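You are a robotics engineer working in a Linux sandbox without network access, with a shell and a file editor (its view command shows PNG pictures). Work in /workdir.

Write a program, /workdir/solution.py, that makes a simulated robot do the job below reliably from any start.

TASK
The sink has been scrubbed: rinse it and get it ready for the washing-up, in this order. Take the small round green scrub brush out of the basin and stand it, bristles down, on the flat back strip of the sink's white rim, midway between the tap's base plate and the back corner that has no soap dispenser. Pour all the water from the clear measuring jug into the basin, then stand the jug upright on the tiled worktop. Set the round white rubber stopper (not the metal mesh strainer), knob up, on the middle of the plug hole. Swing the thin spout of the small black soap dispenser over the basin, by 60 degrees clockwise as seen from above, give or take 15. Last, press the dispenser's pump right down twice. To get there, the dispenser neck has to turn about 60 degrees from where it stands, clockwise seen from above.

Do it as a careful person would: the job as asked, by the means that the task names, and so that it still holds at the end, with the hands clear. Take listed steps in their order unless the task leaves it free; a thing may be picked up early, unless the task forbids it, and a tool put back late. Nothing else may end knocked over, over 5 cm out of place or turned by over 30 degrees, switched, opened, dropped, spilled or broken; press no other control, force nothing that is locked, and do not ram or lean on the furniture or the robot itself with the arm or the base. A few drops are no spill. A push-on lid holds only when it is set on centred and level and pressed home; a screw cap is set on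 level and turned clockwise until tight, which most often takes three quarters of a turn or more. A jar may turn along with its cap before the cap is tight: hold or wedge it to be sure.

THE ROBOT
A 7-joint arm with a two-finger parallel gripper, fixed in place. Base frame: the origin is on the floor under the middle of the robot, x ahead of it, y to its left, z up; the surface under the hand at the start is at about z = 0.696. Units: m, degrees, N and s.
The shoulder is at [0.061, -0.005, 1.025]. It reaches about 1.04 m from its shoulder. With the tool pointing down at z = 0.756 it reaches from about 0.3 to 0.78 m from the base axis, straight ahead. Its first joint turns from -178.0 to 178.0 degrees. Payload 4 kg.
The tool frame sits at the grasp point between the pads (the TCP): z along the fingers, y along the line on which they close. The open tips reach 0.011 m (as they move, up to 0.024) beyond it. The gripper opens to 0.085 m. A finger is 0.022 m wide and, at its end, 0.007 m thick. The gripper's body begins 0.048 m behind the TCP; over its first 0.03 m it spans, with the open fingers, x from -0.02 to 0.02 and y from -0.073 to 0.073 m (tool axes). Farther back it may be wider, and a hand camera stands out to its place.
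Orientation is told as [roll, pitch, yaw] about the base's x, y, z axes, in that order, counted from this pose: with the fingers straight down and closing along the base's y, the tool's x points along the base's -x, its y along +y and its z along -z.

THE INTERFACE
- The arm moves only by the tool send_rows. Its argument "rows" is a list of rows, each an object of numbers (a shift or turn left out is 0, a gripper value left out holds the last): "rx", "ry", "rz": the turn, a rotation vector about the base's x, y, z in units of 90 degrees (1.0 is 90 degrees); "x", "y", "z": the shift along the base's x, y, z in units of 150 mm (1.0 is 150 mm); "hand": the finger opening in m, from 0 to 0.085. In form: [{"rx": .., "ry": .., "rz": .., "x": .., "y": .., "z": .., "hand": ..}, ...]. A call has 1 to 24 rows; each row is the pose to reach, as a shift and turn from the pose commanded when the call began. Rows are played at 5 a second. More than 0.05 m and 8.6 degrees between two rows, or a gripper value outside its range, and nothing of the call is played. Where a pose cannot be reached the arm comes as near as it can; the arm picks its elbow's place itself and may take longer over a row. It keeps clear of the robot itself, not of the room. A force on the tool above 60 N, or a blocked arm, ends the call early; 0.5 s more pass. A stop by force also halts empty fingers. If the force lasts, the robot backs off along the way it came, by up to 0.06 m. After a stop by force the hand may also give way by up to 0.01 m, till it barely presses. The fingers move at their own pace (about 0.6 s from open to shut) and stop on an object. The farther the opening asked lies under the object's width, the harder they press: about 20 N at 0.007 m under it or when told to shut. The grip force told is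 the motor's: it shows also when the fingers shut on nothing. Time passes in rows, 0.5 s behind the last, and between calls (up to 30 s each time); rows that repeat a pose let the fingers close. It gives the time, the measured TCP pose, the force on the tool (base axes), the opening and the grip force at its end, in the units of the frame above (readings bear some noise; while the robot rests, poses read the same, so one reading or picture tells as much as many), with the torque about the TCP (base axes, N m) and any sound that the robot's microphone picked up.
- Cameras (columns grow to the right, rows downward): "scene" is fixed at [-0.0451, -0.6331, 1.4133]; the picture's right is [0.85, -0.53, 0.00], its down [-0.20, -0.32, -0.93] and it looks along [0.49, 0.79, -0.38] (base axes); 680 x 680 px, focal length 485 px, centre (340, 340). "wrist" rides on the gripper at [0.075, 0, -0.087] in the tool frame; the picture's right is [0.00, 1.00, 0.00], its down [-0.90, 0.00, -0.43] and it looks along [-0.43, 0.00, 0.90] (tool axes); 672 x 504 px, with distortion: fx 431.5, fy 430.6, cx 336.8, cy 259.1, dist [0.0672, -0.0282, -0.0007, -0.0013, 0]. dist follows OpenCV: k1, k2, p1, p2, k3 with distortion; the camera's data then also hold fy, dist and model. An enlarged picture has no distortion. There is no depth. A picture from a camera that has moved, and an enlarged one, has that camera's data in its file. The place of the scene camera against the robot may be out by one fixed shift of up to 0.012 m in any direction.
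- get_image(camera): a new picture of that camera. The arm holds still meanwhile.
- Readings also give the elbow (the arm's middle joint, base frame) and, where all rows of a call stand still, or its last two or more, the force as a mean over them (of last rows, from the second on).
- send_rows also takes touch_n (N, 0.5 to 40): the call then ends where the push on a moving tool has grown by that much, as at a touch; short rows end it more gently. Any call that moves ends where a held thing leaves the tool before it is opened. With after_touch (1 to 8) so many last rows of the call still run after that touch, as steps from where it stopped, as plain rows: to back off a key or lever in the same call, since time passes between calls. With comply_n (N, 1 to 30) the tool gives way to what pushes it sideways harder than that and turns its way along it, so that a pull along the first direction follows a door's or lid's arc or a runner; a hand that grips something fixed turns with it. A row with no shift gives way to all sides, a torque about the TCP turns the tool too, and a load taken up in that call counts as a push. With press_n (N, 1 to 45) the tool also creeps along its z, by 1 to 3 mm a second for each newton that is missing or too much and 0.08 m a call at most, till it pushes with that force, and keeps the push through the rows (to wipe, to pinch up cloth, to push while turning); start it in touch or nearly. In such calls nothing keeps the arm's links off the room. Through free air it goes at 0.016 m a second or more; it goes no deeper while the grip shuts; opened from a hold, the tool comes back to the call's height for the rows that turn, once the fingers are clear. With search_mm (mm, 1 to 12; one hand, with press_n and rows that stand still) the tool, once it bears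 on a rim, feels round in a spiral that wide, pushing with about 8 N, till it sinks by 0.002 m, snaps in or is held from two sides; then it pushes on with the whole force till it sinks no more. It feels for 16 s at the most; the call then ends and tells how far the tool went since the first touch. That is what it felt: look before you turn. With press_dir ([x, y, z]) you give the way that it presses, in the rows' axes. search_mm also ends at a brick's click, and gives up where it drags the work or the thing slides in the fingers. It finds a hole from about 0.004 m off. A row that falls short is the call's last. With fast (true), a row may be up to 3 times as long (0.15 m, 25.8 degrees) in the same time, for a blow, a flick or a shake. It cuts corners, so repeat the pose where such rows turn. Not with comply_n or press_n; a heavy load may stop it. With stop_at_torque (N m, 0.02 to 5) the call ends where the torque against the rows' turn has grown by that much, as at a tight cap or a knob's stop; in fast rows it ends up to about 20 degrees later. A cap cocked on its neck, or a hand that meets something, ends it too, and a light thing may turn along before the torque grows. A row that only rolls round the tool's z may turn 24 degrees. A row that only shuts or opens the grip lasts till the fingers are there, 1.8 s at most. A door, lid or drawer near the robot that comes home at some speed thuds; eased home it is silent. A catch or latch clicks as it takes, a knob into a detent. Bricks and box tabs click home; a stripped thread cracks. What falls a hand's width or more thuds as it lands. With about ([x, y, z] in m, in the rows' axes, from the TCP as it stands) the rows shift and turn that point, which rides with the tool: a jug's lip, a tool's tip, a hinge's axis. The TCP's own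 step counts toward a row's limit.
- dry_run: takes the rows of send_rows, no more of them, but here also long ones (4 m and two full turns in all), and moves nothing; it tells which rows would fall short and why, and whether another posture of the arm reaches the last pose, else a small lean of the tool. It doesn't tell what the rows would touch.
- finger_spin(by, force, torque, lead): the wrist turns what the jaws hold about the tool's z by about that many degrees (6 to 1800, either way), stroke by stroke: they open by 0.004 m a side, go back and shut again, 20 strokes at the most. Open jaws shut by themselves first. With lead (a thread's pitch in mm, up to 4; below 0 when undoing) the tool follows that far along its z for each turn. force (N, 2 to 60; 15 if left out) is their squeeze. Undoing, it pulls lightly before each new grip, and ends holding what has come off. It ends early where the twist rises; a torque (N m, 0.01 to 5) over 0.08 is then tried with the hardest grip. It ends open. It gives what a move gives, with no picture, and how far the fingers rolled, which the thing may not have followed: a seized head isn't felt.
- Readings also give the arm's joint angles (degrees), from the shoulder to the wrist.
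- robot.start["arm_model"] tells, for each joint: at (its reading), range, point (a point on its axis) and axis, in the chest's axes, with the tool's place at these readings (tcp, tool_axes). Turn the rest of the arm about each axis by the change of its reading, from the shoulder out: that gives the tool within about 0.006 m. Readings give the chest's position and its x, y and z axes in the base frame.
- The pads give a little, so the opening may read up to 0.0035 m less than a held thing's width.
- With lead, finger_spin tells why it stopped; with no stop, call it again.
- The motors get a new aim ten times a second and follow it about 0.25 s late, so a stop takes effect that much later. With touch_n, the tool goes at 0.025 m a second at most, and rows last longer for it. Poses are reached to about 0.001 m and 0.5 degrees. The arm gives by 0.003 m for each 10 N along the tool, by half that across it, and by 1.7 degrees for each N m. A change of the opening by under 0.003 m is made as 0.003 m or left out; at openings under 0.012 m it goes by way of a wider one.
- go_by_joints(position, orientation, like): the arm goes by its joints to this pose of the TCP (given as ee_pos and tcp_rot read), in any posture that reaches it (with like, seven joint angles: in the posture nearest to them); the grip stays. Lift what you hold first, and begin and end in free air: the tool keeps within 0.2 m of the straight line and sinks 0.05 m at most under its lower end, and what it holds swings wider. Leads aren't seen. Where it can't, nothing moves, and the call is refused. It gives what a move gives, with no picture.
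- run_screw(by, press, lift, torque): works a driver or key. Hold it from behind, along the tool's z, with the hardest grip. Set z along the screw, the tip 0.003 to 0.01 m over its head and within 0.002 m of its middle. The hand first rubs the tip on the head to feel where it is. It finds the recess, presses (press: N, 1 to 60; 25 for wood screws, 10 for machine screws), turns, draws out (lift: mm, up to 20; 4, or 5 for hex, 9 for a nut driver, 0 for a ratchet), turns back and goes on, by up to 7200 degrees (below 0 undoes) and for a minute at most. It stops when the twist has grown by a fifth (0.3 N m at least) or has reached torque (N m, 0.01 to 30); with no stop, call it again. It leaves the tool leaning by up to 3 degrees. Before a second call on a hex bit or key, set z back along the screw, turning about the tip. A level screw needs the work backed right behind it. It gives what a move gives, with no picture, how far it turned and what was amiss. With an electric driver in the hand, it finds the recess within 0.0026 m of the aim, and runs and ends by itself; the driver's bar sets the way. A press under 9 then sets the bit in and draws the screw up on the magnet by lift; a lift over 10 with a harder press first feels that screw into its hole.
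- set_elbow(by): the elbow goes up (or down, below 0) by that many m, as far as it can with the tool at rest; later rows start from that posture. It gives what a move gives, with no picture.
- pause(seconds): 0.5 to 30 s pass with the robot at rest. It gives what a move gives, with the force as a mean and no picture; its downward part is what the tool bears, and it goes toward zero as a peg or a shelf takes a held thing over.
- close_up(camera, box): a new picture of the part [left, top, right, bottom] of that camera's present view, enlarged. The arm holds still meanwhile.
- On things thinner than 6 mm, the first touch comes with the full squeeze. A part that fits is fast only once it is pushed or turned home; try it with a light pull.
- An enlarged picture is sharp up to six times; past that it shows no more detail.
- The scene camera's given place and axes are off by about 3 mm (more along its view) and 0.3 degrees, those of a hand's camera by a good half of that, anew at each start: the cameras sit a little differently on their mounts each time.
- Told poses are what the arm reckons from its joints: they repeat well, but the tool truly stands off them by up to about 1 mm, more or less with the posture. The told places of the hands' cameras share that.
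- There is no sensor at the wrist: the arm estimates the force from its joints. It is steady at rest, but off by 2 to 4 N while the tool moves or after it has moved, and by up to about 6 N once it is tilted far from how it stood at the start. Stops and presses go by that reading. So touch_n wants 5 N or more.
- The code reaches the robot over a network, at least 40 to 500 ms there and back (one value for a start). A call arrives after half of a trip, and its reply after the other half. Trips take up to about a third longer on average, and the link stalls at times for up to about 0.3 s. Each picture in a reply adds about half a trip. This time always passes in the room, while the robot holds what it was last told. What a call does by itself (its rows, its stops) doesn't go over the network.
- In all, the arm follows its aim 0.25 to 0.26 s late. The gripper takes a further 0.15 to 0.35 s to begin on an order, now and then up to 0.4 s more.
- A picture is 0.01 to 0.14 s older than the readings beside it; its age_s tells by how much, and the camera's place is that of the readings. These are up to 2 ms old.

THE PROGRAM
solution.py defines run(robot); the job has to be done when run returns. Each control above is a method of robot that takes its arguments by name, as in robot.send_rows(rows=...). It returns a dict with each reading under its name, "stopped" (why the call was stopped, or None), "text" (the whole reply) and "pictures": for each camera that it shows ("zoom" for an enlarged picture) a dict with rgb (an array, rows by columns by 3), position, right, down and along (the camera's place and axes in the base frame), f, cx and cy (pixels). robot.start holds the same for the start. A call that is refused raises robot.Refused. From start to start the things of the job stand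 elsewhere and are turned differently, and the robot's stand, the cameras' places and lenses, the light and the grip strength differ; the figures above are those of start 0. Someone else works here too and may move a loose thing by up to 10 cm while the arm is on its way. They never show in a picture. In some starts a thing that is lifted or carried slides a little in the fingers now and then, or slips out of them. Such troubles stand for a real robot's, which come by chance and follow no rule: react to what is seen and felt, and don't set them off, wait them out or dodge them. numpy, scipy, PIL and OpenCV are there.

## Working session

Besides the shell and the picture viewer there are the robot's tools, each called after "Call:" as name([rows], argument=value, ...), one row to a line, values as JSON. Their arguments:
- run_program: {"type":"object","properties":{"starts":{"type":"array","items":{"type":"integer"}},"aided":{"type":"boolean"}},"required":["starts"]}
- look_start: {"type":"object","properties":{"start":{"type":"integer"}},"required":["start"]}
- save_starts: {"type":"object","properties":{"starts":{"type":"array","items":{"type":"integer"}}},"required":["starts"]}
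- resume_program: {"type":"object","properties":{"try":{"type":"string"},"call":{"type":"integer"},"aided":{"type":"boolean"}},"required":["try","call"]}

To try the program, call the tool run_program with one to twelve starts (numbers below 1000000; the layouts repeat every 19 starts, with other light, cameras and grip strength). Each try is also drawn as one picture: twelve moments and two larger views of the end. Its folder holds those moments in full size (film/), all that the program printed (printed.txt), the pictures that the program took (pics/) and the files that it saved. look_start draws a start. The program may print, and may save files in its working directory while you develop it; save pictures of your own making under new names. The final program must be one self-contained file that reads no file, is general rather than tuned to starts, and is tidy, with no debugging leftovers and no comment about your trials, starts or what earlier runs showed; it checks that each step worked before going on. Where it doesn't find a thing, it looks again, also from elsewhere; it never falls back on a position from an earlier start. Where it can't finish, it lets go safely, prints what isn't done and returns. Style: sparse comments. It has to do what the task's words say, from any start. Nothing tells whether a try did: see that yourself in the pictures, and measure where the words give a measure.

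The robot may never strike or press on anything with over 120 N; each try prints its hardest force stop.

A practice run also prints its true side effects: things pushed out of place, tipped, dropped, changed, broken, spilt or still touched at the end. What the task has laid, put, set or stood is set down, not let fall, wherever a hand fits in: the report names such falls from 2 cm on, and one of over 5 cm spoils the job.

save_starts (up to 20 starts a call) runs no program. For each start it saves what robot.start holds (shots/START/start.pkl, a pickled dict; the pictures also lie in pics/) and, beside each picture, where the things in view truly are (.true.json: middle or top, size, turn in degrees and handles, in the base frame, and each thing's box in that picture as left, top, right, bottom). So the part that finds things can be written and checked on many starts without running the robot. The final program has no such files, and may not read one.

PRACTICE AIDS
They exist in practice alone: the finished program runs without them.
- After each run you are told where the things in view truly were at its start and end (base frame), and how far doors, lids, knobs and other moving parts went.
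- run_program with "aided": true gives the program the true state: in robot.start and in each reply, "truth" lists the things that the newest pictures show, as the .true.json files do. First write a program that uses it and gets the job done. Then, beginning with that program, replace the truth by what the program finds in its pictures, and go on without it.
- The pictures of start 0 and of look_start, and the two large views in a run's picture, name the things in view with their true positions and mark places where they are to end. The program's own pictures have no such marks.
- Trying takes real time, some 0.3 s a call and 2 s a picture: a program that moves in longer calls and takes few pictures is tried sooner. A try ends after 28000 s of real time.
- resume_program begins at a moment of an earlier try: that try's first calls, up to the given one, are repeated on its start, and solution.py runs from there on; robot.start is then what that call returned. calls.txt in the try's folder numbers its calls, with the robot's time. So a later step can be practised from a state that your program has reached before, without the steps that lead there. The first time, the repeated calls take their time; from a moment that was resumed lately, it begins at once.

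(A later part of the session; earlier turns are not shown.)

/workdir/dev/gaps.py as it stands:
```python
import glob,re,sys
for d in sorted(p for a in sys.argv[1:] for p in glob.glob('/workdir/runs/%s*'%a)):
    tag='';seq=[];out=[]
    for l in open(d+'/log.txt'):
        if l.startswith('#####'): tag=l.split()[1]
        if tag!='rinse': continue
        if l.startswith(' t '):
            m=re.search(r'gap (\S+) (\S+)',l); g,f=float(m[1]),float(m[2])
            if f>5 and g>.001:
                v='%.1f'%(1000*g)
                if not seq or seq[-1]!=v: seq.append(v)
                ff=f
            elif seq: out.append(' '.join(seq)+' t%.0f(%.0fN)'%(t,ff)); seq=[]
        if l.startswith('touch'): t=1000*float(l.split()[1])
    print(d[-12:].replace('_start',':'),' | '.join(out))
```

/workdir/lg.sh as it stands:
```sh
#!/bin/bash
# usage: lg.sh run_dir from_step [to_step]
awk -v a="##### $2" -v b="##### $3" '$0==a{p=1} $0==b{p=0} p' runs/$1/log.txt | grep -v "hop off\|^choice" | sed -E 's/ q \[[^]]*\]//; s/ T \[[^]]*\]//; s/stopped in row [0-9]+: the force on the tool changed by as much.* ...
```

```bash
cd /workdir; python3 dev/summ.py 016 | cut -c1-420 | sed -E 's/ p1[0-9.]+\/[0-9.]+//g; s/, 0.9[0-9]+\)/)/g; s/All steps are done.\|//'; python3 dev/gaps.py 016; W=250 ./lg.sh 016_start225 rinse | sed -E 's/brush \[[^;]*;//; s/stopper \[[^;]*;//' | grep "^shot\|^ jug\|####" | cut -c1-80 | head -24
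```

```text
016_start221 grip 42 t4 noplan shift t6 t5 plan t0 t2 tilts j1 j1 j104 
016_start222 grip 37 t-1 plan t1 t1 tilts j1 j1 j104 
016_start223 grip 40 t-1 noplan shift t5 t5 MOVED jug (-0.288, 0.686)->(-0.285, 0.518) at 12 plan t0 t2 tilts j1 j1 j104 
016_start224 grip 25 t-0 plan NOTE regrip 0.015399999999999955 t8 t8 plan t0 t2 tilts j1 j2 j0 j1 j104 
016_start225 grip 21 t0 plan t1 t9 t8 tilts j0 j1 j104 
016_start226 grip 30 t0 plan t0 t2 tilts j1 j1 j104 
016_start227 grip 28 MOVED brush (0.124, -0.109, 0.723)->(0.106, -0.185, 0.723) at 4 t-0 noplan shift t5 t5 MOVED jug (-0.246, 0.601)->(-0.274, 0.525) at 13 plan t1 t2 tilts j1 j1 j104 
016_start228 grip 28 t-0 noplan shift t6 t6 MOVED jug (-0.286, 0.635)->(-0.275, 0.511) at 12 plan t-0 t1 tilts j1 j1 j104 
016_start229 grip 23 t0 noplan shift t5 t5 MOVED jug (-0.276, 0.633)->(-0.276, 0.518) at 12 plan t1 t2 tilts j0 j1 j104 
016_start230 grip 34 t-0 noplan shift t8 t6 MOVED jug (-0.271, 0.505)->(-0.273, 0.515) at 12 plan t0 t2 tilts j1 j1 j104 
016_start231 grip 36 MOVED brush (0.107, -0.141, 0.723)->(0.081, -0.075, 0.723) at 4 t-0 plan NOTE regrip 0.016799999999999995 t7 t8 plan t1 t1 tilts j1 j1 j0 j1 j104 
016_start232 grip 43 t1 noplan shift t6 t6 MOVED jug (-0.285, 0.596)->(-0.284, 0.518) at 12 plan t1 t1 tilts j0 j1 j104 
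016:221 5.3 t5(40N) | 50.4 t0(40N)
016:222 50.0 50.4 50.0 t1(35N)
016:223 7.7 6.3 t5(39N) | 50.4 t0(36N)
016:224 49.9 48.8 t8(21N) | 50.3 t0(22N)
016:225 50.4 t1(20N)
016:226 50.4 t0(29N)
016:227 6.3 5.6 t5(28N) | 50.3 50.0 t1(25N)
016:228 7.6 6.8 t6(28N) | 50.4 t-0(26N)
016:229 6.7 5.9 5.6 5.9 5.6 t5(22N) | 50.4 t1(21N)
016:230 5.6 5.3 t6(32N) | 50.5 t0(32N)
016:231 49.9 48.7 t8(31N) | 50.5 t1(34N)
016:232 5.2 t6(40N) | 50.4 t1(39N)
##### rinse
shot 8 wrist   jug [-0.266 0.544 0.975] yaw -83.0 tilt 0; 
 jug Jug(centre=([-0.2674, 0.5603, 0.903 ]), yaw=(276.78474901759785)) 0.8800361
shot 9 wrist   jug [-0.266 0.544 0.975] yaw -83.0 tilt 0; 
 jug Jug(centre=([-0.267, 0.561, 0.903]), yaw=(277.46793281545763)) 0.8493665274
shot 10 wrist   jug [-0.266 0.544 0.975] yaw -83.0 tilt 0; 
shot 11 wrist   jug [-0.266 0.544 0.975] yaw -83.0 tilt 0; 
shot 12 wrist   jug [-0.266 0.542 1.035] yaw -83.0 tilt 0; 
shot 13 wrist   jug [0.014 0.176 1.035] yaw -16.0 tilt 1; 
shot 14 wrist   jug [-0.024 0.185 1.141] yaw 168.0 tilt 104; 
shot 15 wrist   jug [-0.226 0.63 0.975] yaw -82.0 tilt 0; 
 jug Jug(centre=([-0.2261, 0.6456, 0.903 ]), yaw=(277.5451827142188)) 0.84442940
shot 16 wrist   jug [-0.226 0.63 0.975] yaw -82.0 tilt 0; 
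 jug Jug(centre=([-0.2264, 0.6462, 0.903 ]), yaw=(276.96262451838066)) 0.7862521
##### set_stopper
shot 17 wrist   jug [-0.226 0.63 0.975] yaw -82.0 tilt 0; 
shot 18 wrist   jug [-0.226 0.63 0.975] yaw -82.0 tilt 0; 
shot 19 wrist   jug [-0.226 0.63 0.975] yaw -82.0 tilt 0; 
shot 20 wrist   jug [-0.226 0.63 0.975] yaw -82.0 tilt 0; 
shot 21 wrist   jug [-0.226 0.63 0.975] yaw -82.0 tilt 0; 
shot 22 wrist   jug [-0.226 0.63 0.975] yaw -82.0 tilt 0; 
##### swing_spout
shot 23 wrist   jug [-0.226 0.63 0.975] yaw -82.0 tilt 0; 
shot 24 wrist   jug [-0.226 0.63 0.975] yaw -82.0 tilt 0; 
```

```bash
cd /workdir && cat build.sh && ./build.sh final && wc -l solution.py && (python3 -m pyflakes solution.py || true) && sed -n 1,420p solution.py
```

```text
#!/bin/bash
cd /workdir/dev
REST="b_plan.py c_move.py d1_view.py d2_sink.py d3_things.py d4_jug.py d5_pump.py e_jug.py f_task.py"
case $1 in
dev) cat a_base.py dbg.py $REST dbg_end.py > ../solution.py;;
final) cat a_base.py $REST | grep -v '# DEV$' | python3 -c "import sys,re; sys.stdout.write(re.sub(r'\n{4,}','\n\n\n',sys.stdin.read()))" > ../solution.py;;
esac
cd ..; python3 -m py_compile solution.py; python3 -m pyflakes solution.py 2>/dev/null; wc -l solution.py
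1440 solution.py
1440 solution.py
"""Rinse the sink and make it ready: brush, jug, stopper, soap dispenser.

Places are in the sink's frame unless said otherwise: the origin lies on the floor
under the plug hole, x points to the wall, y to the left, z up. Units: m, degrees, N.
"""
from collections import namedtuple
from contextlib import suppress
from functools import partial
from itertools import product

import cv2
import numpy as np
from scipy import ndimage, optimize
from scipy.spatial.transform import Rotation

X, Y, Z = np.eye(3)

# The sink and its fittings.
FLOOR_Z, TOP_Z, RIM_Z = 0.696, 0.903, 0.915
RIM = (-0.243, 0.319, -0.309, 0.345)
BASIN = (-0.178, 0.172, -0.24, 0.272)
TAP = np.array([0.238, 0.019])
PLATE = (0.202, 0.269, -0.111, 0.149)
LEDGE = np.array([0.249, (PLATE[3] + RIM[3]) / 2 - 0.002, RIM_Z])
PUMP = np.array([0.237, -0.188])
PUMP_TOP = 0.98


class Unfinished(Exception):
    """A step cannot be completed."""


class Slipped(Exception):
    """The hand did not get or keep its hold, and another attempt is needed."""


# ---------------------------------------------------------------- geometry

def unit(v):
    v = np.asarray(v, float)
    return v / np.linalg.norm(v, axis=-1, keepdims=True)


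def turn(axis, degrees):
    x, y, z = unit(axis)
    skew = np.array([[0, -z, y], [z, 0, -x], [-y, x, 0]])
    angle = np.radians(degrees)[..., None, None]
    return np.eye(3) + np.sin(angle) * skew + (1 - np.cos(angle)) * (skew @ skew)


def heading(degrees):
    a = np.radians(degrees)
    return np.stack([np.cos(a), np.sin(a), np.zeros_like(a)], -1)


def bearing(v):
    return float(np.degrees(np.arctan2(v[1], v[0])))


def wrap(degrees):
    return (degrees + 180.0) % 360.0 - 180.0


def at_height(xy, z):
    return np.array([xy[0], xy[1], z], float)


def apart(a, b):
    return float(np.hypot(a[0] - b[0], a[1] - b[1]))


def hand_axes(toward, lean, flip=False):
    """Tool axes with the fingers leaning from straight down toward a heading.

    The camera rides on the side the fingers point to, or with flip on the other side.
    """
    axes = turn(Z, toward) @ turn(Y, -lean) @ np.diag([1.0, -1.0, -1.0])
    return axes @ turn(Z, 180) if flip else axes


def between(a, b, step=0.03, turn_step=6.0):
    """Poses (position, axes) on the straight way from a to b, a itself left out."""
    swing = Rotation.from_matrix(b[1] @ a[1].T).as_rotvec()
    count = int(np.ceil(max(np.linalg.norm(b[0] - a[0]) / step,
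                            np.degrees(np.linalg.norm(swing)) / turn_step, 1e-6)))
    share = np.arange(1, count + 1)[:, None] / count
    return list(zip(a[0] + share * (b[0] - a[0]), Rotation.from_rotvec(share * swing).as_matrix() @ a[1]))


def through(poses, step=0.03, turn_step=6.0):
    way = [poses[0]]
    for a, b in zip(poses, poses[1:]):
        way += between(a, b, step, turn_step)
    return way


def shifted(pose, by):
    return pose[0] + by, pose[1]


def turned(pose, rotation, about):
    return about + rotation @ (pose[0] - about), rotation @ pose[1]


def swept(pose, axis, angles, about, shifts):
    """A pose turned about a point by each of the angles, and shifted as well."""
    return list(zip(*shifted(turned(pose, turn(axis, angles), about), shifts)))


class Frame:
    """The sink's frame as it lies in the robot's base frame."""

    def __init__(self, x=0.0, y=0.0, yaw=0.0):
        self.origin, self.yaw, self.axes = np.array([x, y, 0.0]), yaw, turn(Z, yaw)

    def to_base(self, points):
        return np.asarray(points, float) @ self.axes.T + self.origin

    def from_base(self, points):
        return (np.asarray(points, float) - self.origin) @ self.axes

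    def moved(self, dx, dy, dyaw):
        return Frame(*self.to_base([dx, dy, 0.0])[:2], self.yaw + dyaw)


# ---------------------------------------------------------------- arm and room

def box_distance(points, box):
    box = np.asarray(box, points.dtype)
    over = np.maximum(box[0::2] - points, points - box[1::2])
    outside = np.maximum(over, 0)
    deepest = np.maximum(np.maximum(over[..., 0], over[..., 1]), over[..., 2])
    return np.sqrt(np.einsum('...i,...i', outside, outside)) + np.minimum(deepest, 0)


def rod_distance(points, a, b, radius):
    a, b = np.asarray(a, points.dtype), np.asarray(b, points.dtype)
    along, offset = b - a, points - a
    share = np.clip(np.einsum('...i,...i', offset, along) / np.einsum('...i,...i', along, along), 0, 1)
    offset = offset - share[..., None] * along
    return np.sqrt(np.einsum('...i,...i', offset, offset)) - radius


class Room:
    """Distances to the space that the arm has to keep out of."""

    CORNER = np.array([-0.9, -0.9, 0.6])
    CELL = 0.0125
    SHAPE = (116, 164, 104)
    BLOCKS = [
        (0.345, 1.0, -2.0, 2.0, 0.0, 3.0),       # wall
        (0.315, 1.0, -2.0, 0.5, 1.27, 1.32),     # window sill
        (-0.39, 1.0, 0.43, 2.0, 0.0, RIM_Z),     # deep part of the worktop
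        (-0.16, 0.32, -2.0, -0.45, 0.0, 1.05),   # dish rack
        (0.2, 0.35, 0.46, 0.85, 0.0, 1.2),       # bottles
        (0.06, 0.35, 0.65, 2.0, 0.0, 1.01),      # mug and glass
        (-0.17, 0.1, 0.7, 2.0, 0.0, 0.97),       # strainer and dishes
        (-0.12, 0.2, 0.5, 0.8, 0.0, 0.94),       # sponge and scourers
    ]

    def __init__(self):
        grid = (np.moveaxis(np.indices(self.SHAPE), 0, -1) * self.CELL + self.CORNER).astype(np.float32)
        hollow = np.array(BASIN + (FLOOR_Z, 3.0)) + np.array([1, -1, 1, -1, 1, 0]) * 0.03
        near = np.maximum(box_distance(grid, (-0.3, 1.0, -2.0, 2.0, 0.0, RIM_Z)),
                          0.03 - box_distance(grid, hollow))
        for block in self.BLOCKS:
            near = np.minimum(near, box_distance(grid, block))
        arch = [(TAP[0] - 0.105 + 0.105 * np.cos(a), TAP[1], 1.235 + 0.105 * np.sin(a))
                for a in np.radians(np.arange(0, 181, 30))]
        line = [at_height(TAP, 1.1)] + arch
        rods = [(a, b, 0.017) for a, b in zip(line, line[1:])]
        rods += [(arch[-1], at_height(arch[-1], 1.165), 0.024),
                 (at_height(TAP, RIM_Z), at_height(TAP, 1.1), 0.033),
                 (at_height(TAP, 1.026), at_height(TAP - (0, 0.07), 1.026), 0.024),
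                 (at_height(TAP - (0, 0.075), 1.04), at_height(TAP + (0.065, -0.09), 1.115), 0.014)]
        for rod in rods:
            near = np.minimum(near, rod_distance(grid, *rod))
        self.field = near
        self.things = {}

    def distance(self, points, ignore=()):
        cells = np.moveaxis((points - self.CORNER) / self.CELL, -1, 0)
        near = ndimage.map_coordinates(self.field, cells, order=1, mode='nearest')
        for name, (xy, radius, top) in self.things.items():
            if name not in ignore:
                side = np.hypot(points[..., 0] - xy[0], points[..., 1] - xy[1]) - radius
                above = points[..., 2] - top
                near = np.minimum(near, np.hypot(np.maximum(side, 0), np.maximum(above, 0))
                                  + np.minimum(np.maximum(side, above), 0))
        return near


class Arm:
    """Kinematics for many postures at once (radians, base frame), with the arm as spheres."""

    HAND = np.array([
        (0, 0.05, -0.035, 0.02), (0, -0.05, -0.035, 0.02), (0, 0.05, -0.065, 0.024),
        (0, -0.05, -0.065, 0.024), (0, 0, -0.085, 0.036), (0, 0, -0.12, 0.045),
        (0, 0, -0.16, 0.043), (0, 0, -0.2, 0.042), (0, 0, -0.24, 0.042), (0, 0, -0.275, 0.048),
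        (-0.04, 0, -0.105, 0.03), (0.082, 0, -0.103, 0.027), (0.058, 0.028, -0.158, 0.028),
        (0.058, -0.028, -0.158, 0.028)])
    TIPS = np.array([(0, 0.047, 0, 0.014), (0, -0.047, 0, 0.014), (0, 0, 0.01, 0.014)])
    MAST = ((-0.052, 0.175, 0.7), (-0.052, 0.175, 1.5), 0.03)
    HEAD = (-0.12, 0.02, 0.08, 0.27, 1.48, 1.59)

    def __init__(self, start):
        model, chest = start['arm_model'], np.array(start['chest axes']).T
        self.rest = np.radians(model['at'])
        self.low, self.high = np.radians(model['range']).T
        self.points = np.array(model['point']) @ chest.T + start['chest position']
        self.axes = unit(np.array(model['axis']) @ chest.T)
        self.tcp = chest @ model['tcp'] + start['chest position']
        self.tool = Rotation.from_matrix(chest @ np.array(model['tool_axes']).T).as_matrix()
        self.skew = np.cross(self.axes[:, None], np.eye(3)[None]).transpose(0, 2, 1)
        self.shoulder = at_height(self.points[0], self.points[1][2])
        elbow, wrist = self.points[3], self.points[5]
        self.upper, self.fore = np.linalg.norm(elbow - self.shoulder), np.linalg.norm(wrist - elbow)
        self.hand_length = np.linalg.norm(self.tcp - wrist)
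        self.tool_at_zero = self.forward(np.zeros((1, 7)))[1][0]

    def forward(self, q):
        """Tool position and axes, and each joint's point and axis."""
        angle = (q - self.rest)[..., None, None]
        steps = np.eye(3) + np.sin(angle) * self.skew + (1 - np.cos(angle)) * (self.skew @ self.skew)
        points, axes = np.empty((2, len(q), 7, 3))
        points[:, 0], axes[:, 0], rotation = self.points[0], self.axes[0], steps[:, 0]
        for i in range(1, 7):
            points[:, i] = points[:, i - 1] + rotation @ (self.points[i] - self.points[i - 1])
            axes[:, i] = rotation @ self.axes[i]
            rotation = rotation @ steps[:, i]
        return points[:, 6] + rotation @ (self.tcp - self.points[6]), rotation @ self.tool, points, axes

    def track(self, q, position, rotation, rounds=2):
        """Least joint motion to nearby poses, as the arm makes it; also the miss that is left."""
        for i in range(rounds + 1):
            p, r, points, axes = self.forward(q)
            miss = np.hstack([position - p, 0.5 * np.cross(r, rotation, axis=1).sum(2)])
            if i == rounds:
                return q, np.linalg.norm(miss, axis=1)
            jacobian = np.concatenate([np.cross(axes, p[:, None] - points), axes], 2)
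            square = jacobian.transpose(0, 2, 1) @ jacobian + 2e-5 * np.eye(6)
            q = q + (jacobian @ np.linalg.solve(square, miss[..., None]))[..., 0]

    def postures(self, position, rotation, swivels=np.arange(-84, 85, 14)):
        """Postures for poses, over the elbow's swivel; returns each one's pose index too."""
        index = np.repeat(np.arange(len(position)), len(swivels))
        swivel = np.radians(np.tile(swivels, len(position)))[:, None]
        line = (position - self.hand_length * rotation[:, :, 2] - self.shoulder)[index]
        reach = np.linalg.norm(line, axis=1, keepdims=True)
        along = line / reach
        side = unit(np.cross(Z, along))
        cosine = np.clip((self.upper ** 2 + reach ** 2 - self.fore ** 2) / (2 * self.upper * reach), -1, 0.9999)
        out = np.cos(swivel) * np.cross(along, side) + np.sin(swivel) * side
        upper = cosine * along + np.sqrt(1 - cosine ** 2) * out
        fore = unit(line - self.upper * upper)
        hinge = unit(np.cross(upper, fore))
        bend = np.arccos(np.clip((upper * fore).sum(1), -1, 1))

        def both(m):
            a, c = np.arctan2(m[:, 1, 2], m[:, 0, 2]), np.arctan2(m[:, 2, 1], -m[:, 2, 0])
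            b = np.arccos(np.clip(m[:, 2, 2], -1, 1))
            return np.stack([a, b, c], 1), np.stack([a + np.pi, -b, c + np.pi], 1)

        upper_axes = np.stack([np.cross(hinge, upper), hinge, upper], 2)
        fore_axes = np.stack([np.cross(hinge, fore), hinge, fore], 2)
        rest = fore_axes.transpose(0, 2, 1) @ rotation[index] @ self.tool_at_zero.T
        q = np.vstack([np.column_stack([s * (1, 1, -1), bend, w * (-1, 1, -1)])
                       for s in both(upper_axes) for w in both(rest)])
        q, index = (q + np.pi) % (2 * np.pi) - np.pi, np.tile(index, 4)
        keep = (self.slack(q) > -3) & (np.abs(q[:, 0]) < 2.4)
        q, index = q[keep], index[keep]
        q, miss = self.track(q, position[index], rotation[index], 3)
        return q[miss < 1e-3], index[miss < 1e-3]

    def slack(self, q):
        """Degrees left to the nearest joint limit."""
        return np.degrees(np.minimum(q - self.low, self.high - q).min(1))

    def spheres(self, q, extra):
        """Centres and radii of the arm's spheres, and how clear it is of the robot itself."""
        p, r, points, axes = self.forward(q)
        elbow, wrist = points[:, 3], points[:, 5]
        links = [(self.shoulder + s * (elbow - self.shoulder), 0.07) for s in (0.3, 0.55, 0.8)]
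        links += [(elbow + s * axes[:, 3], 0.058) for s in (-0.025, 0.025)]
        links += [(elbow + s * (wrist - elbow), radius) for s, radius in
                  ((0.2, 0.065), (0.38, 0.052), (0.54, 0.045), (0.68, 0.044), (0.84, 0.052))]
        links += [(wrist + s * axes[:, 5], 0.045) for s in (-0.026, 0.026)]
        hand = np.vstack([self.HAND, extra])
        centres = np.concatenate([np.stack([c for c, _ in links], 1),
                                  p[:, None] + hand[:, :3] @ r.transpose(0, 2, 1)], 1)
        radii = np.r_[[radius for _, radius in links], hand[:, 3]]
        own = np.minimum(rod_distance(centres, *self.MAST), box_distance(centres, self.HEAD)) - radii
        outer = centres[:, 10:]
        trunk = np.minimum(rod_distance(outer, at_height(self.shoulder, 0.5), self.shoulder, 0.075),
                           rod_distance(outer, self.shoulder, elbow[:, None], 0.065)) - radii[10:]
        return centres, radii, 1.5 * np.minimum(own.min(1), trunk.min(1)) + 0.015


NOTHING = np.zeros((0, 4))

Choice = namedtuple("Choice", "index posture cost clearance slack")


class Planner:
    """Picks postures and ways that keep clear of the room and of the joint limits."""

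    def __init__(self, start):
        self.arm, self.room, self.sink = Arm(start), Room(), Frame()
        self.random = np.random.default_rng(0)
        self.dead_ends = []

    @property
    def shoulder(self):
        return self.sink.from_base(self.arm.shoulder)

    def clearance(self, q, extra=NOTHING, ignore=()):
        centres, radii, own = self.arm.spheres(q, extra)
        return np.minimum((self.room.distance(self.sink.from_base(centres), ignore) - radii).min(1), own)

    def pose(self, q):
        p, r, _, _ = self.arm.forward(q[None])
        return self.sink.from_base(p[0]), self.sink.axes.T @ r[0]

    def choose(self, ways, now, costs=None, extra=NOTHING, ignore=(), least=(0.006, 4.0),
               from_here=False, backward=False):
        """The best of these ways (lists of poses) and the posture to begin it in, or None.

        A way whose end is the hard part is searched faster backward.
        """
        if not ways:
            return None
        ways = [way[::-1] if backward else way for way in ways]
        length = max(map(len, ways))
        padded = [way + way[-1:] * (length - len(way)) for way in ways]
        position = self.sink.to_base([[pose[0] for pose in way] for way in padded])
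        rotation = self.sink.axes @ np.array([[pose[1] for pose in way] for way in padded])
        if from_here:
            first, index = np.tile(now, (len(ways), 1)), np.arange(len(ways))
        else:
            first, index = self.arm.postures(position[:, 0], rotation[:, 0])
        q, clear, slack = first, np.full(len(first), 0.045), np.full(len(first), 20.0)
        for i in range(length):
            before = q
            q, miss = self.arm.track(q, position[index, i], rotation[index, i])
            slack = np.minimum(slack, self.arm.slack(q))
            clear = np.minimum(clear, self.clearance(q, extra, ignore))
            keep = ((miss < 2e-3) & (np.abs(q - before).max(1) < 0.4)
                    & (clear > least[0]) & (slack > least[1]))
            q, first, index, clear, slack = q[keep], first[keep], index[keep], clear[keep], slack[keep]
            if not len(q):
                return None
        first = q if backward else first
        cost = 3 * (1 - clear / 0.045) ** 2 + 3 * (1 - slack / 20) ** 2 + 0.12 * np.abs(first - now).sum(1)
        if costs is not None:
            cost = cost + np.asarray(costs)[index]
        cost += np.maximum(-first[:, 1], 0) * 1.5
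        for posture in self.dead_ends:
            cost += 4 * (np.abs(first - posture)[:, :4].max(1) < 0.5)
        best = np.argmin(cost)
        return Choice(index[best], first[best], cost[best], clear[best], slack[best])

    def route(self, begin, end):
        """Postures from begin to end with free straight joint moves between them, or None."""
        ends = np.array([begin, end])
        weights = np.array([1, 1, 0.7, 0.7, 0.35, 0.35, 0.15])
        room_at_ends = self.clearance(ends, Arm.TIPS) - 0.004

        def extend(a, b):
            """The postures from a toward b as far as they are free, and whether that is all the way."""
            q = np.linspace(a, b, int(np.linalg.norm((b - a) * weights) / 0.025) + 2)
            away = np.linalg.norm((q[:, None] - ends) * weights, axis=2)
            need = np.minimum((room_at_ends + 0.05 * np.maximum(away - 0.1, 0)).min(1), 0.033)
            blocked = np.flatnonzero(self.clearance(q, Arm.TIPS) < need)
            return (q[:blocked[0]], False) if len(blocked) else (q, True)

        def grow(tree, aim):
            nodes, parents = tree
            parent = int(np.argmin(np.linalg.norm((np.array(nodes) - aim) * weights, axis=1)))
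            q, whole = extend(nodes[parent], aim)
            added = list(q[8:-2:8]) + [aim] * whole
            parents += [parent, *range(len(nodes), len(nodes) + len(added) - 1)][:len(added)]
            nodes += added
            return whole, bool(added)

        def branch(tree):
            i, nodes = len(tree[0]) - 1, []
            while i >= 0:
                nodes.append(tree[0][i])
                i = tree[1][i]
            return nodes

        if extend(begin, end)[1]:
            return [begin, end]
        trees = ([begin], [-1]), ([end], [-1])
        for i in range(1500):
            aim = begin + self.random.random() * (end - begin) + self.random.normal(size=7) * self.random.uniform(0.2, 1.2)
            aim = np.clip(aim, self.arm.low + 0.14, self.arm.high - 0.14)
            if grow(trees[i % 2], aim)[1] and grow(trees[1 - i % 2], trees[i % 2][0][-1])[0]:
                break
        else:
            return None
        found = branch(trees[0])[::-1] + branch(trees[1])[1:]
        for _ in range(80):
            i, j = np.sort(self.random.choice(len(found) - 1, 2, replace=False))
            a, b = (found[k] + self.random.random() * (found[k + 1] - found[k]) for k in (i, j))
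            if extend(a, b)[1]:
                found = found[:i + 1] + [a, b] + found[j + 1:]
        route, i = [begin], 0
        while i < len(found) - 1:
            i = next(j for j in range(len(found) - 1, i, -1) if j == i + 1 or extend(found[i], found[j])[1])
            route.append(found[i])
        return route


# ---------------------------------------------------------------- motion

class Hand:
    """Moves the tool, with poses given in the sink's frame."""
    DOWN = np.diag([-1.0, 1.0, -1.0])
python3.13: No module named pyflakes
```

```bash
cd /workdir && sed -n 420,900p solution.py
```

```text
    DOWN = np.diag([-1.0, 1.0, -1.0])

    def __init__(self, robot, planner):
        self.robot, self.planner, self.state = robot, planner, robot.start
        self.aim = self.base_pose()

    def base_pose(self):
        axes = Rotation.from_euler('xyz', self.state['tcp_rot'], degrees=True).as_matrix() @ self.DOWN
        return np.array(self.state['ee_pos']), axes

    @property
    def pose(self):
        (position, axes), sink = self.base_pose(), self.planner.sink
        return sink.from_base(position), sink.axes.T @ axes

    @property
    def target(self):
        sink = self.planner.sink
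        return sink.from_base(self.aim[0]), sink.axes.T @ self.aim[1]

    @property
    def posture(self):
        return np.radians(self.state['joint angles'])

    @property
    def gap(self):
        return self.state['finger_gap']

    @property
    def force(self):
        return np.array(self.state['force']) @ self.planner.sink.axes

    def take(self, reply):
        self.state = reply
        return reply

    def follow(self, poses, opening=None, **options):
        """Plays poses as rows; returns why it stopped early, or None."""
        sink = self.planner.sink
        for i in range(0, len(poses), 24):
            rows = []
            for position, axes in poses[i:i + 24]:
                aim = sink.to_base(position), sink.axes @ axes
                swing = Rotation.from_matrix(aim[1] @ self.aim[1].T).as_rotvec() / (np.pi / 2)
                row = dict(zip(('x', 'y', 'z', 'rx', 'ry', 'rz'), np.r_[(aim[0] - self.aim[0]) / 0.15, swing].tolist()))
                rows.append(row if opening is None else dict(row, hand=float(opening)))
            stopped = self.take(self.robot.send_rows(rows=rows, **options))['stopped']
            off = np.linalg.norm(self.base_pose()[0] - aim[0])
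            free = np.linalg.norm(self.force) < 6
            self.aim = self.base_pose() if stopped or (free and off > 0.003) else aim
            stopped = stopped or ('fell short' if free and off > 0.02 else None)
            if stopped:
                return stopped
        return None

    def move(self, *poses, step=0.03, turn_step=6.0, **options):
        return self.follow(through([self.target, *poses], step, turn_step)[1:], **options)

    def grip(self, opening):
        return self.follow([self.target] * 2, opening)

    def rest(self, seconds):
        self.take(self.robot.pause(seconds=seconds))

    def travel(self, posture):
        """Goes to a posture through free air, in short joint moves."""
        for _ in range(4):
            route = self.planner.route(self.posture, posture)
            if route is None:
                break
            stops = [q for a, b in zip(route, route[1:]) for q in
                     np.linspace(a, b, int((np.abs(b - a) / (0.6, 0.5, 0.7, 0.6, 0.9, 0.7, 1.6)).max()) + 2)[1:]]
            if all(self.hop(q) for q in stops):
                return True
        self.planner.dead_ends.append(posture)
        return False

    def hop(self, q):
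        position, axes, _, _ = self.planner.arm.forward(q[None])
        angles = Rotation.from_matrix(axes[0] @ self.DOWN).as_euler('xyz', degrees=True)
        try:
            reply = self.take(self.robot.go_by_joints(position=position[0].tolist(), orientation=angles.tolist(),
                                                      like=np.degrees(q).tolist()))
        except self.robot.Refused as refusal:
            return False
        arrived = not reply['stopped'] and np.linalg.norm(self.base_pose()[0] - position[0]) < 0.005
        self.aim = (position[0], axes[0]) if arrived else self.base_pose()
        return arrived and np.abs(self.posture - q).max() < 0.35


# ---------------------------------------------------------------- pictures

class View:
    """A picture whose camera is placed in a given frame; the fingers are masked out."""

    def __init__(self, picture, frame, fingers=()):
        self.picture = picture
        self.eye = frame.from_base(picture['position'])
        self.axes = np.array([picture[key] for key in ('right', 'down', 'along')]) @ frame.axes
        self.rgb = picture['rgb'].astype(np.float32)
        for corners in fingers:
            cv2.fillConvexPoly(self.rgb, cv2.convexHull(self.project(corners).astype(np.int32)), (np.nan,) * 3)
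        self.white = np.log(self.rgb.min(2) + 8)
        self.light = np.log(self.rgb.mean(2) + 8)

    def project(self, points):
        local = (points - self.eye) @ self.axes.T
        x, y = np.moveaxis(np.clip(local[..., :2] / np.maximum(local[..., 2:], 1e-3), -1.2, 1.2), -1, 0)
        k1, k2, p1, p2, k3 = self.picture.get('dist', np.zeros(5))
        square = x * x + y * y
        gain = 1 + square * (k1 + square * (k2 + square * k3)) + 2 * (p1 * y + p2 * x)
        return np.stack([self.picture['cx'] - 0.5 + self.picture['f'] * (gain * x + p2 * square),
                         self.picture['cy'] - 0.5 + self.picture.get('fy', self.picture['f']) * (gain * y + p1 * square)], -1)

    def under(self, pixel, z):
        """Where the line of sight through a pixel meets a height."""
        camera = np.array([[self.picture['f'], 0, self.picture['cx']], [0, self.picture['f'], self.picture['cy']], [0, 0, 1]])
        x, y = cv2.undistortPoints(np.array([[pixel]], float), camera, self.picture.get('dist')).ravel()
        sight = np.array([x, y, 1]) @ self.axes
        return self.eye + sight * (z - self.eye[2]) / min(sight[2], -0.2)

    def sample(self, image, points):
        """The image at these points of the room; NaN where they are not seen."""
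        pixels = self.project(points).astype(np.float32)
        values = cv2.remap(image, pixels.reshape(-1, pixels.shape[-2], 2), None, cv2.INTER_LINEAR,
                           borderValue=(np.nan,) * 3)
        return values.reshape(pixels.shape[:-1] + image.shape[2:])

    def plan(self, image, grid):
        """The image laid on a level grid, smoothed to suit the grid's cells."""
        cell = np.linalg.norm(grid[1, 0] - grid[0, 0])
        pixels = cell * self.picture['f'] / abs(self.eye[2] - grid[0, 0, 2])
        return self.sample(blur(image, max(0.35 * pixels, 0.4)), grid)


def blur(image, sigma):
    return cv2.GaussianBlur(image, (2 * int(2 * sigma + 1) + 1,) * 2, sigma)


def level_grid(centre, half, cell):
    steps = np.arange(-int(half / cell), int(half / cell) + 1) * cell
    return np.asarray(centre) + steps[:, None, None] * X + steps[None, :, None] * Y


def slopes(plan, sigma, enough):
    """The gradient per cell, with strong edges counting no more than clear ones."""
    field = np.nan_to_num(np.stack(np.gradient(blur(plan, sigma)), -1))
    return field / np.maximum(np.linalg.norm(field, axis=-1, keepdims=True), enough)


def lines(plan, sigma, enough):
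    """Thin dark lines, as (cos, sin) of twice their normal's heading; bright ones count negative."""
    (xx, xy), (_, yy) = map(np.gradient, np.gradient(blur(plan, sigma)))
    field = np.nan_to_num(np.stack([xx - yy, 2 * xy], -1))
    return field / np.maximum(np.linalg.norm(field, axis=-1, keepdims=True), enough)


def doubled(normals):
    x, y = normals[:, 0], normals[:, 1]
    return np.column_stack([x * x - y * y, 2 * x * y])


def match(field, grid, points, weights, yaw=0.0):
    """For each cell of the grid, the field's mean weighted value on the points placed there."""
    cells = np.round((points @ turn(Z, yaw).T)[:, :2] / np.linalg.norm(grid[1, 0] - grid[0, 0])).astype(int)
    half = np.abs(cells).max()
    kernel = np.zeros((2 * half + 1, 2 * half + 1, field.shape[2]))
    np.add.at(kernel, tuple((cells + half).T), weights / len(points))
    return sum(cv2.filter2D(field[..., i], -1, kernel[..., i], borderType=cv2.BORDER_CONSTANT)
               for i in range(field.shape[2]))


def peak(score, grid):
    cell = np.unravel_index(np.argmax(score), score.shape)
    return score[cell], grid[cell]


def polish(score, start, steps):
    """Climbs to the nearby maximum of a score; returns the place and the score there."""
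    start, steps = np.asarray(start, float), np.asarray(steps, float)
    simplex = np.vstack([np.zeros(len(start)), np.eye(len(start))]) - 0.3
    found = optimize.minimize(lambda v: -score(start + v * steps), simplex[0], method='Nelder-Mead',
                              options=dict(initial_simplex=simplex, xatol=0.03, fatol=1e-3, maxfev=300))
    return start + found.x * steps, -found.fun


def contrast(view, image, points, normals, width, enough):
    """How much brighter the image is on the side that the normals point to, from -1 to 1."""
    near, far = view.sample(image, points + np.array([1, -1])[:, None, None] * width * normals)
    return np.tanh((near - far) / enough)


def rounded_box(box, radius, z, step):
    """Points round a box with rounded corners, and their outward normals."""
    x0, x1, y0, y1 = np.array(box) + np.array([1, -1, 1, -1]) * radius
    corners = np.array([(x1, y1, z), (x0, y1, z), (x0, y0, z), (x1, y0, z)])
    points, normals = [], []
    for i, corner in enumerate(corners):
        arc = heading(np.linspace(0, 90, int(1.6 * radius / step) + 1, endpoint=False) + 90 * i)
        side = np.linspace(corner, corners[(i + 1) % 4], int(apart(corner, corners[(i + 1) % 4]) / step), endpoint=False)
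        out = np.tile(heading(90.0 * i + 90), (len(side), 1))
        points += [corner + radius * arc, side + radius * out]
        normals += [arc, out]
    return np.vstack(points), np.vstack(normals)


def finger_corners(pose, gap):
    """For each finger, the corners of a box round it."""
    box = np.array([(x, gap / 2 + y, z) for x in (-0.014, 0.014)
                    for y, z in ((-0.002, 0.026 - 0.15 * gap), (0.011, 0.026 - 0.15 * gap), (-0.016, -0.05), (0.05, -0.05))])
    return [pose[0] + (box * (1, side, 1)) @ pose[1].T for side in (1, -1)]


def overlap(view, mask, parts):
    """How well the outlines of convex parts (sets of points) cover a mask that is NaN where unseen: 0 to 1."""
    drawn = np.zeros(mask.shape, np.uint8)
    for part in parts:
        cv2.fillConvexPoly(drawn, cv2.convexHull((16 * view.project(part)).astype(np.int32)), 255, cv2.LINE_AA, 4)
    left, top, width, height = cv2.boundingRect(drawn)
    box = np.s_[max(top - height // 2, 0):top + 3 * height // 2 + 1, max(left - width // 2, 0):left + 3 * width // 2 + 1]
    drawn, mask = drawn[box] / np.float32(255), mask[box]
    return np.nansum(np.minimum(drawn, mask)) / (np.nansum(np.maximum(drawn, mask)) + 1)


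def lathed(profile):
    """Points on the body that a profile of (radius, height) makes when spun about z."""
    return np.vstack([radius * heading(np.arange(0, 360, 12)) + height * Z for radius, height in profile])


# ---------------------------------------------------------------- finding the sink

def sink_edges(step):
    """The outlines of the rim and of the tap's plate, with normals toward the white side."""
    rim, rim_out = rounded_box(RIM, 0.032, RIM_Z - 0.006, step)
    plate, plate_out = rounded_box(PLATE, 0.032, RIM_Z + 0.003, step)
    return np.vstack([rim, plate]), np.vstack([-rim_out, plate_out])


def spot_sink(views):
    """The sink's frame, roughly, from views in the base frame; and how well its outline fits."""
    grid = level_grid((0.45, 0.0, RIM_Z - 0.004), 0.85, 0.008)
    field = sum(slopes(view.plan(view.white, grid), 1.0, 0.07) for view in views)
    points, normals = sink_edges(0.008)
    found = []
    for yaw in np.arange(-100, 101, 1.5):
        score = match(field, grid, points, (normals @ turn(Z, yaw).T)[:, :2], yaw)
        ahead = grid @ heading(yaw)
        fit, place = peak(score * ((ahead > 0.35) & (ahead < 0.8)), grid)
        found.append((fit, *place[:2], yaw))
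    fit, *frame = max(found)
    return Frame(*frame), fit


def fit_sink(views):
    """The shift and turn that bring the sink's outlines onto the views, and the share that fits."""
    points, normals = sink_edges(0.008)
    change = np.zeros(3)
    for width in (0.016, 0.008, 0.004, 0.002):
        images = [blur(view.white, 400 * width) for view in views]

        def fits(change):
            axes = turn(Z, change[2])
            return np.hstack([contrast(view, image, points @ axes.T + at_height(change, 0), normals @ axes.T, width, 0.4)
                              for view, image in zip(views, images)])

        change, _ = polish(lambda change: np.nanmean(fits(change)), change, (width, width, 100 * width))
    return change, np.nanmean(fits(change))


# ---------------------------------------------------------------- finding brush, stopper and plug hole

DOME = lathed([(0.028, 0.0295), (0.022, 0.049), (0.012, 0.054)])
STOPPER_RINGS = (0.029, 0.0415, 0.053)
FLANGE_RING = 0.0565


def ground(place):
    """The height of the surface at a place."""
    for box, z in ((BASIN, FLOOR_Z), (RIM, RIM_Z)):
        if box[0] < place[0] < box[1] and box[2] < place[1] < box[3]:
            return z
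    return TOP_Z


def green_mask(view):
    red, green, blue = np.moveaxis(blur(view.rgb, 0.7), -1, 0)
    return np.clip(10 * (green - np.maximum(red, blue)) / (green + 15) - 1.5, 0, 1)


def spot_brush(view):
    """Where the brush stands upright in a view, or None."""
    mask = green_mask(view)
    _, labels, stats, middles = cv2.connectedComponentsWithStats((mask > 0.5).astype(np.uint8))
    found = [(0.72, None)]
    for label in 1 + np.flatnonzero(stats[1:, cv2.CC_STAT_AREA] > 250):
        red, _, blue = view.rgb[labels == label].mean(0)
        for z in (FLOOR_Z, TOP_Z, RIM_Z) if blue < 0.95 * red else ():   # the sponge is a bluer green
            guess = view.under(middles[label], z + 0.04)
            if ground(guess) == z:
                xy, fit = polish(lambda xy: overlap(view, mask, [DOME + at_height(xy, z)]), guess[:2], (0.003, 0.003))
                found.append((fit, at_height(xy, z)))
    return max(found, key=lambda entry: entry[0])[1]


def ring_fits(view, grid, radii):
    """For each radius, how well a thin dark ring round each cell of the grid shows."""
    plan = view.plan(view.light, grid)
    field, seen = lines(plan, 2.0, 0.001), np.isfinite(plan)[..., None].astype(np.float32)
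    circle = heading(np.arange(0, 360, 1.5))
    return np.array([match(field, grid, radius * circle, doubled(circle))
                     / np.maximum(match(seen, grid, radius * circle, np.ones((len(circle), 1))), 0.5) for radius in radii])


def spot_stopper(view):
    """Where the stopper lies knob up in a view, or None."""
    found = [(0.42, None)]
    for z in (FLOOR_Z, TOP_Z):
        grid = level_grid(view.under((336, 200), z + 0.005), np.clip(0.75 * (view.eye[2] - z), 0.12, 0.3), 0.001)
        fits = ring_fits(view, grid, STOPPER_RINGS)
        fit, place = peak(0.5 * (fits.min(0) + fits.mean(0)), grid)
        if abs(ground(place) - z) < 0.02:
            found.append((fit, at_height(place, z)))
    return max(found, key=lambda entry: entry[0])[1]


def spot_plug_hole(view):
    grid = level_grid(FLOOR_Z * Z, 0.12, 0.001)
    near = np.linalg.norm(grid[..., :2], axis=2) < 0.03
    fit, place = peak(ring_fits(view, grid, [FLANGE_RING])[0] * near, grid)
    return place if fit > 0.5 else None


# ---------------------------------------------------------------- finding the jug

JUG_RIM_Z = 1.047
JUG_LIP = 0.07

Jug = namedtuple("Jug", "centre yaw")


def jug_rim():
    """Points on the rim of a jug whose handle points along x, and their outward normals."""
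    angle = np.arange(0, 360, 2.0)
    points = (0.0592 + 0.011 * np.exp(-((angle - 180) / 16.5) ** 2))[:, None] * heading(angle)
    return points + JUG_RIM_Z * Z, unit(np.cross(np.roll(points, -1, 0) - np.roll(points, 1, 0), Z))


RIM_POINTS, RIM_NORMALS = jug_rim()
HANDLE_POINTS = np.array([(x, y, 1.034) for y in (0.0103, -0.0103) for x in np.linspace(0.064, 0.09, 14)])
HANDLE_NORMALS = -np.sign(HANDLE_POINTS[:, 1:2]) * Y


def fit_jug(view, jug):
    """The jug's pose near a guess, and how well its bright rim and handle show there.

    The size is left a little free, for the camera may sit off along its view.
    """
    image = blur(view.white, 0.35 / np.linalg.norm(view.eye - at_height(jug.centre, JUG_RIM_Z)) ** 0.7)
    across = RIM_POINTS + np.array([0, 0.003, -0.003])[:, None, None] * RIM_NORMALS

    def fit(pose):
        size = 1 + np.clip(pose[3], -0.05, 0.05)
        axes, foot = turn(Z, pose[2]) * (size, size, 1), at_height(pose, 0)
        line, outside, inside = view.sample(image, across @ axes.T + foot)
        rim = np.tanh((line - 0.25 * (outside + inside) - 0.5 * np.maximum(outside, inside)) / 0.08)
        handle = contrast(view, image, HANDLE_POINTS @ axes.T + foot, HANDLE_NORMALS @ axes.T, 0.002, 0.1)
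        return (np.nansum(rim) + 2 * np.nansum(handle)) / max(np.isfinite(rim).sum() + 2 * np.isfinite(handle).sum(), 100)

    near = np.linspace(-0.004, 0.004, 7)
    pose = max(product(jug.centre[0] + near, jug.centre[1] + near, [jug.yaw], 7.5 * near), key=fit)
    for steps in ((0.001, 0.001, 5, 0.01), (0.0007, 0.0007, 2, 0.01)):
        pose, best = polish(fit, pose, steps)
    return Jug(at_height(pose, TOP_Z), pose[2]), best


def spot_jug(view):
    """The jug that stands upright in a view, or None."""
    grid = level_grid(view.under((336, 220), JUG_RIM_Z), 0.3, 0.00125)
    field = -lines(view.plan(view.white, grid), 1.0, 0.012)
    guesses = []
    for yaw in range(0, 360, 9):
        fit, place = peak(match(field, grid, RIM_POINTS, doubled(RIM_NORMALS @ turn(Z, yaw).T), yaw), grid)
        guesses.append((fit, yaw, place))
    guesses.sort(key=lambda guess: -guess[0])
    jug, fit = max((fit_jug(view, Jug(place, yaw)) for _, yaw, place in guesses[:12]), key=lambda found: found[1])
    return jug if fit > 0.5 else None


def still_there(view, jug):
    seen, fit = fit_jug(view, jug)
    return fit > 0.55 and apart(seen.centre, jug.centre) < 0.007


def water_depth(view, jug):
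    """The height of the bluish disc in the jug: its water, or else its bottom."""
    red, green, blue = np.moveaxis(blur(view.rgb, 1.2), -1, 0)
    tint = np.log((green + blue + 20) / (2 * red + 20))
    circle, depths = heading(np.arange(0, 360, 4.0)), np.arange(0.004, 0.11, 0.002)
    shows = [np.nansum(contrast(view, tint, jug.centre + depth * Z + (0.0485 + 0.06 * depth) * circle, -circle, 0.003, 0.05))
             for depth in depths]
    return depths[np.argmax(shows)]


# ---------------------------------------------------------------- finding the dispenser

PUMP_BODY = [lathed([(0.017, 0.969), (0.017, 0.974), (0.01, PUMP_TOP)]), lathed([(0.011, 0.92), (0.011, 0.97)]),
             lathed([(0.0254, RIM_Z), (0.0254, 0.917)])]
SPOUT_REACH, SPOUT_Z = 0.055, 0.97
SPOUT = np.vstack([np.linspace((0.036, -0.0005, 0.972), (SPOUT_REACH, 0, SPOUT_Z), 10),
                   np.linspace((SPOUT_REACH, 0, SPOUT_Z), (0.086, -0.004, 0.958), 16)[1:]])


def spot_pump(views):
    """The dispenser's axis and the heading of its spout, or None."""
    darks = [np.clip(4 * (np.nanpercentile(view.light, 80) - blur(view.light, 0.6)) - 2.3, 0, 1) for view in views]

    def body(xy):
        return np.mean([overlap(view, dark, [part + at_height(xy, 0) for part in PUMP_BODY])
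                        for view, dark in zip(views, darks)])

    centre, fit = polish(body, PUMP, (0.004, 0.004))
    angles = np.arange(0, 360, 0.5)
    across = SPOUT + np.array([0, 0.006, -0.006])[:, None, None, None] * Y
    points = across @ turn(Z, angles).transpose(0, 2, 1) + at_height(centre, 0)
    samples = np.nan_to_num([view.sample(blur(dark, 2.5), points) for view, dark in zip(views, darks)])
    shows = (samples[:, 0] - samples[:, 1:].mean(1)).mean((0, 2))
    return (centre, angles[shows.argmax()]) if fit > 0.4 and shows.max() > 0.5 else None


# ---------------------------------------------------------------- ways with the jug

JUG_LIFT = 0.06
POUR_TILTS = np.linspace(0, 105, 11)
HANDY_PLACE = np.array([-0.27, 0.54, TOP_Z])

Hold = namedtuple("Hold", "side lean flip")
Pour = namedtuple("Pour", "lip swing low")


def jug_grip(jug, hold):
    """The tool's pose on the jug's wall, so many degrees round from the handle (0: wall and handle)."""
    place = jug.centre + (0.057 if hold.side else 0.077) * heading(jug.yaw + hold.side)
    return (at_height(place, JUG_RIM_Z - (0.026 if hold.lean else 0.038)),
            hand_axes(jug.yaw + hold.side + np.copysign(90, hold.lean), abs(hold.lean), hold.flip))


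def jug_spheres(jug, grip):
    """Spheres round a standing jug, in the axes of the tool pose that holds it."""
    parts = np.array([(0, 0.045, 0.058), (0, 0.105, 0.066), (-0.05, 0.13, 0.026), (0.08, 0.055, 0.025)])
    centres = at_height(jug.centre, TOP_Z) + parts[:, :1] * heading(jug.yaw) + parts[:, 1:2] * Z
    return np.column_stack([(centres - grip[0]) @ grip[1], parts[:, 2]])


def jug_approach(planner, grip):
    """Poses down to the jug's wall; far out, the first ones lean to stay within reach."""
    away = grip[0] - planner.arm.hand_length * grip[1][:, 2] - planner.shoulder
    lean = np.clip(250 * (np.linalg.norm(away + 0.11 * Z) - 0.7), 0, 24)
    share = np.array([1, 0.6, 0.25, 0])
    return swept(grip, np.cross(away, Z), lean * share, grip[0], np.outer(0.06 + 0.05 * share, Z)) + [grip]


def jug_carry(jug, grip, to, swing):
    """Tool poses from the lifted jug to above another place, turning it on the way."""
    count = int(np.ceil(max(abs(swing) / 10, apart(to, jug.centre) / 0.05, 1)))
    share = np.linspace(0, 1, count + 1)
    return swept(shifted(grip, JUG_LIFT * Z), Z, swing * share, at_height(jug.centre, 0),
                 share[:, None] * at_height(to[:2] - jug.centre[:2], 0))


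def pouring(jug, grip, pour):
    """Tool poses that carry the lifted jug to the basin, and those that then tip it about its lip."""
    spout = heading(jug.yaw + 180 + pour.swing)
    lip = at_height(pour.lip, JUG_RIM_Z + JUG_LIFT)
    carry = jug_carry(jug, grip, lip - JUG_LIP * spout, pour.swing)
    sink = (pour.low - lip[2]) * np.minimum(POUR_TILTS / 70, 1) ** 1.5
    return carry, swept(carry[-1], np.cross(Z, spout), POUR_TILTS, lip, sink[:, None] * Z)


def pour_options(jug):
    """(cost, pour) for the ways of pouring that send the water well inside the basin."""
    options = []
```

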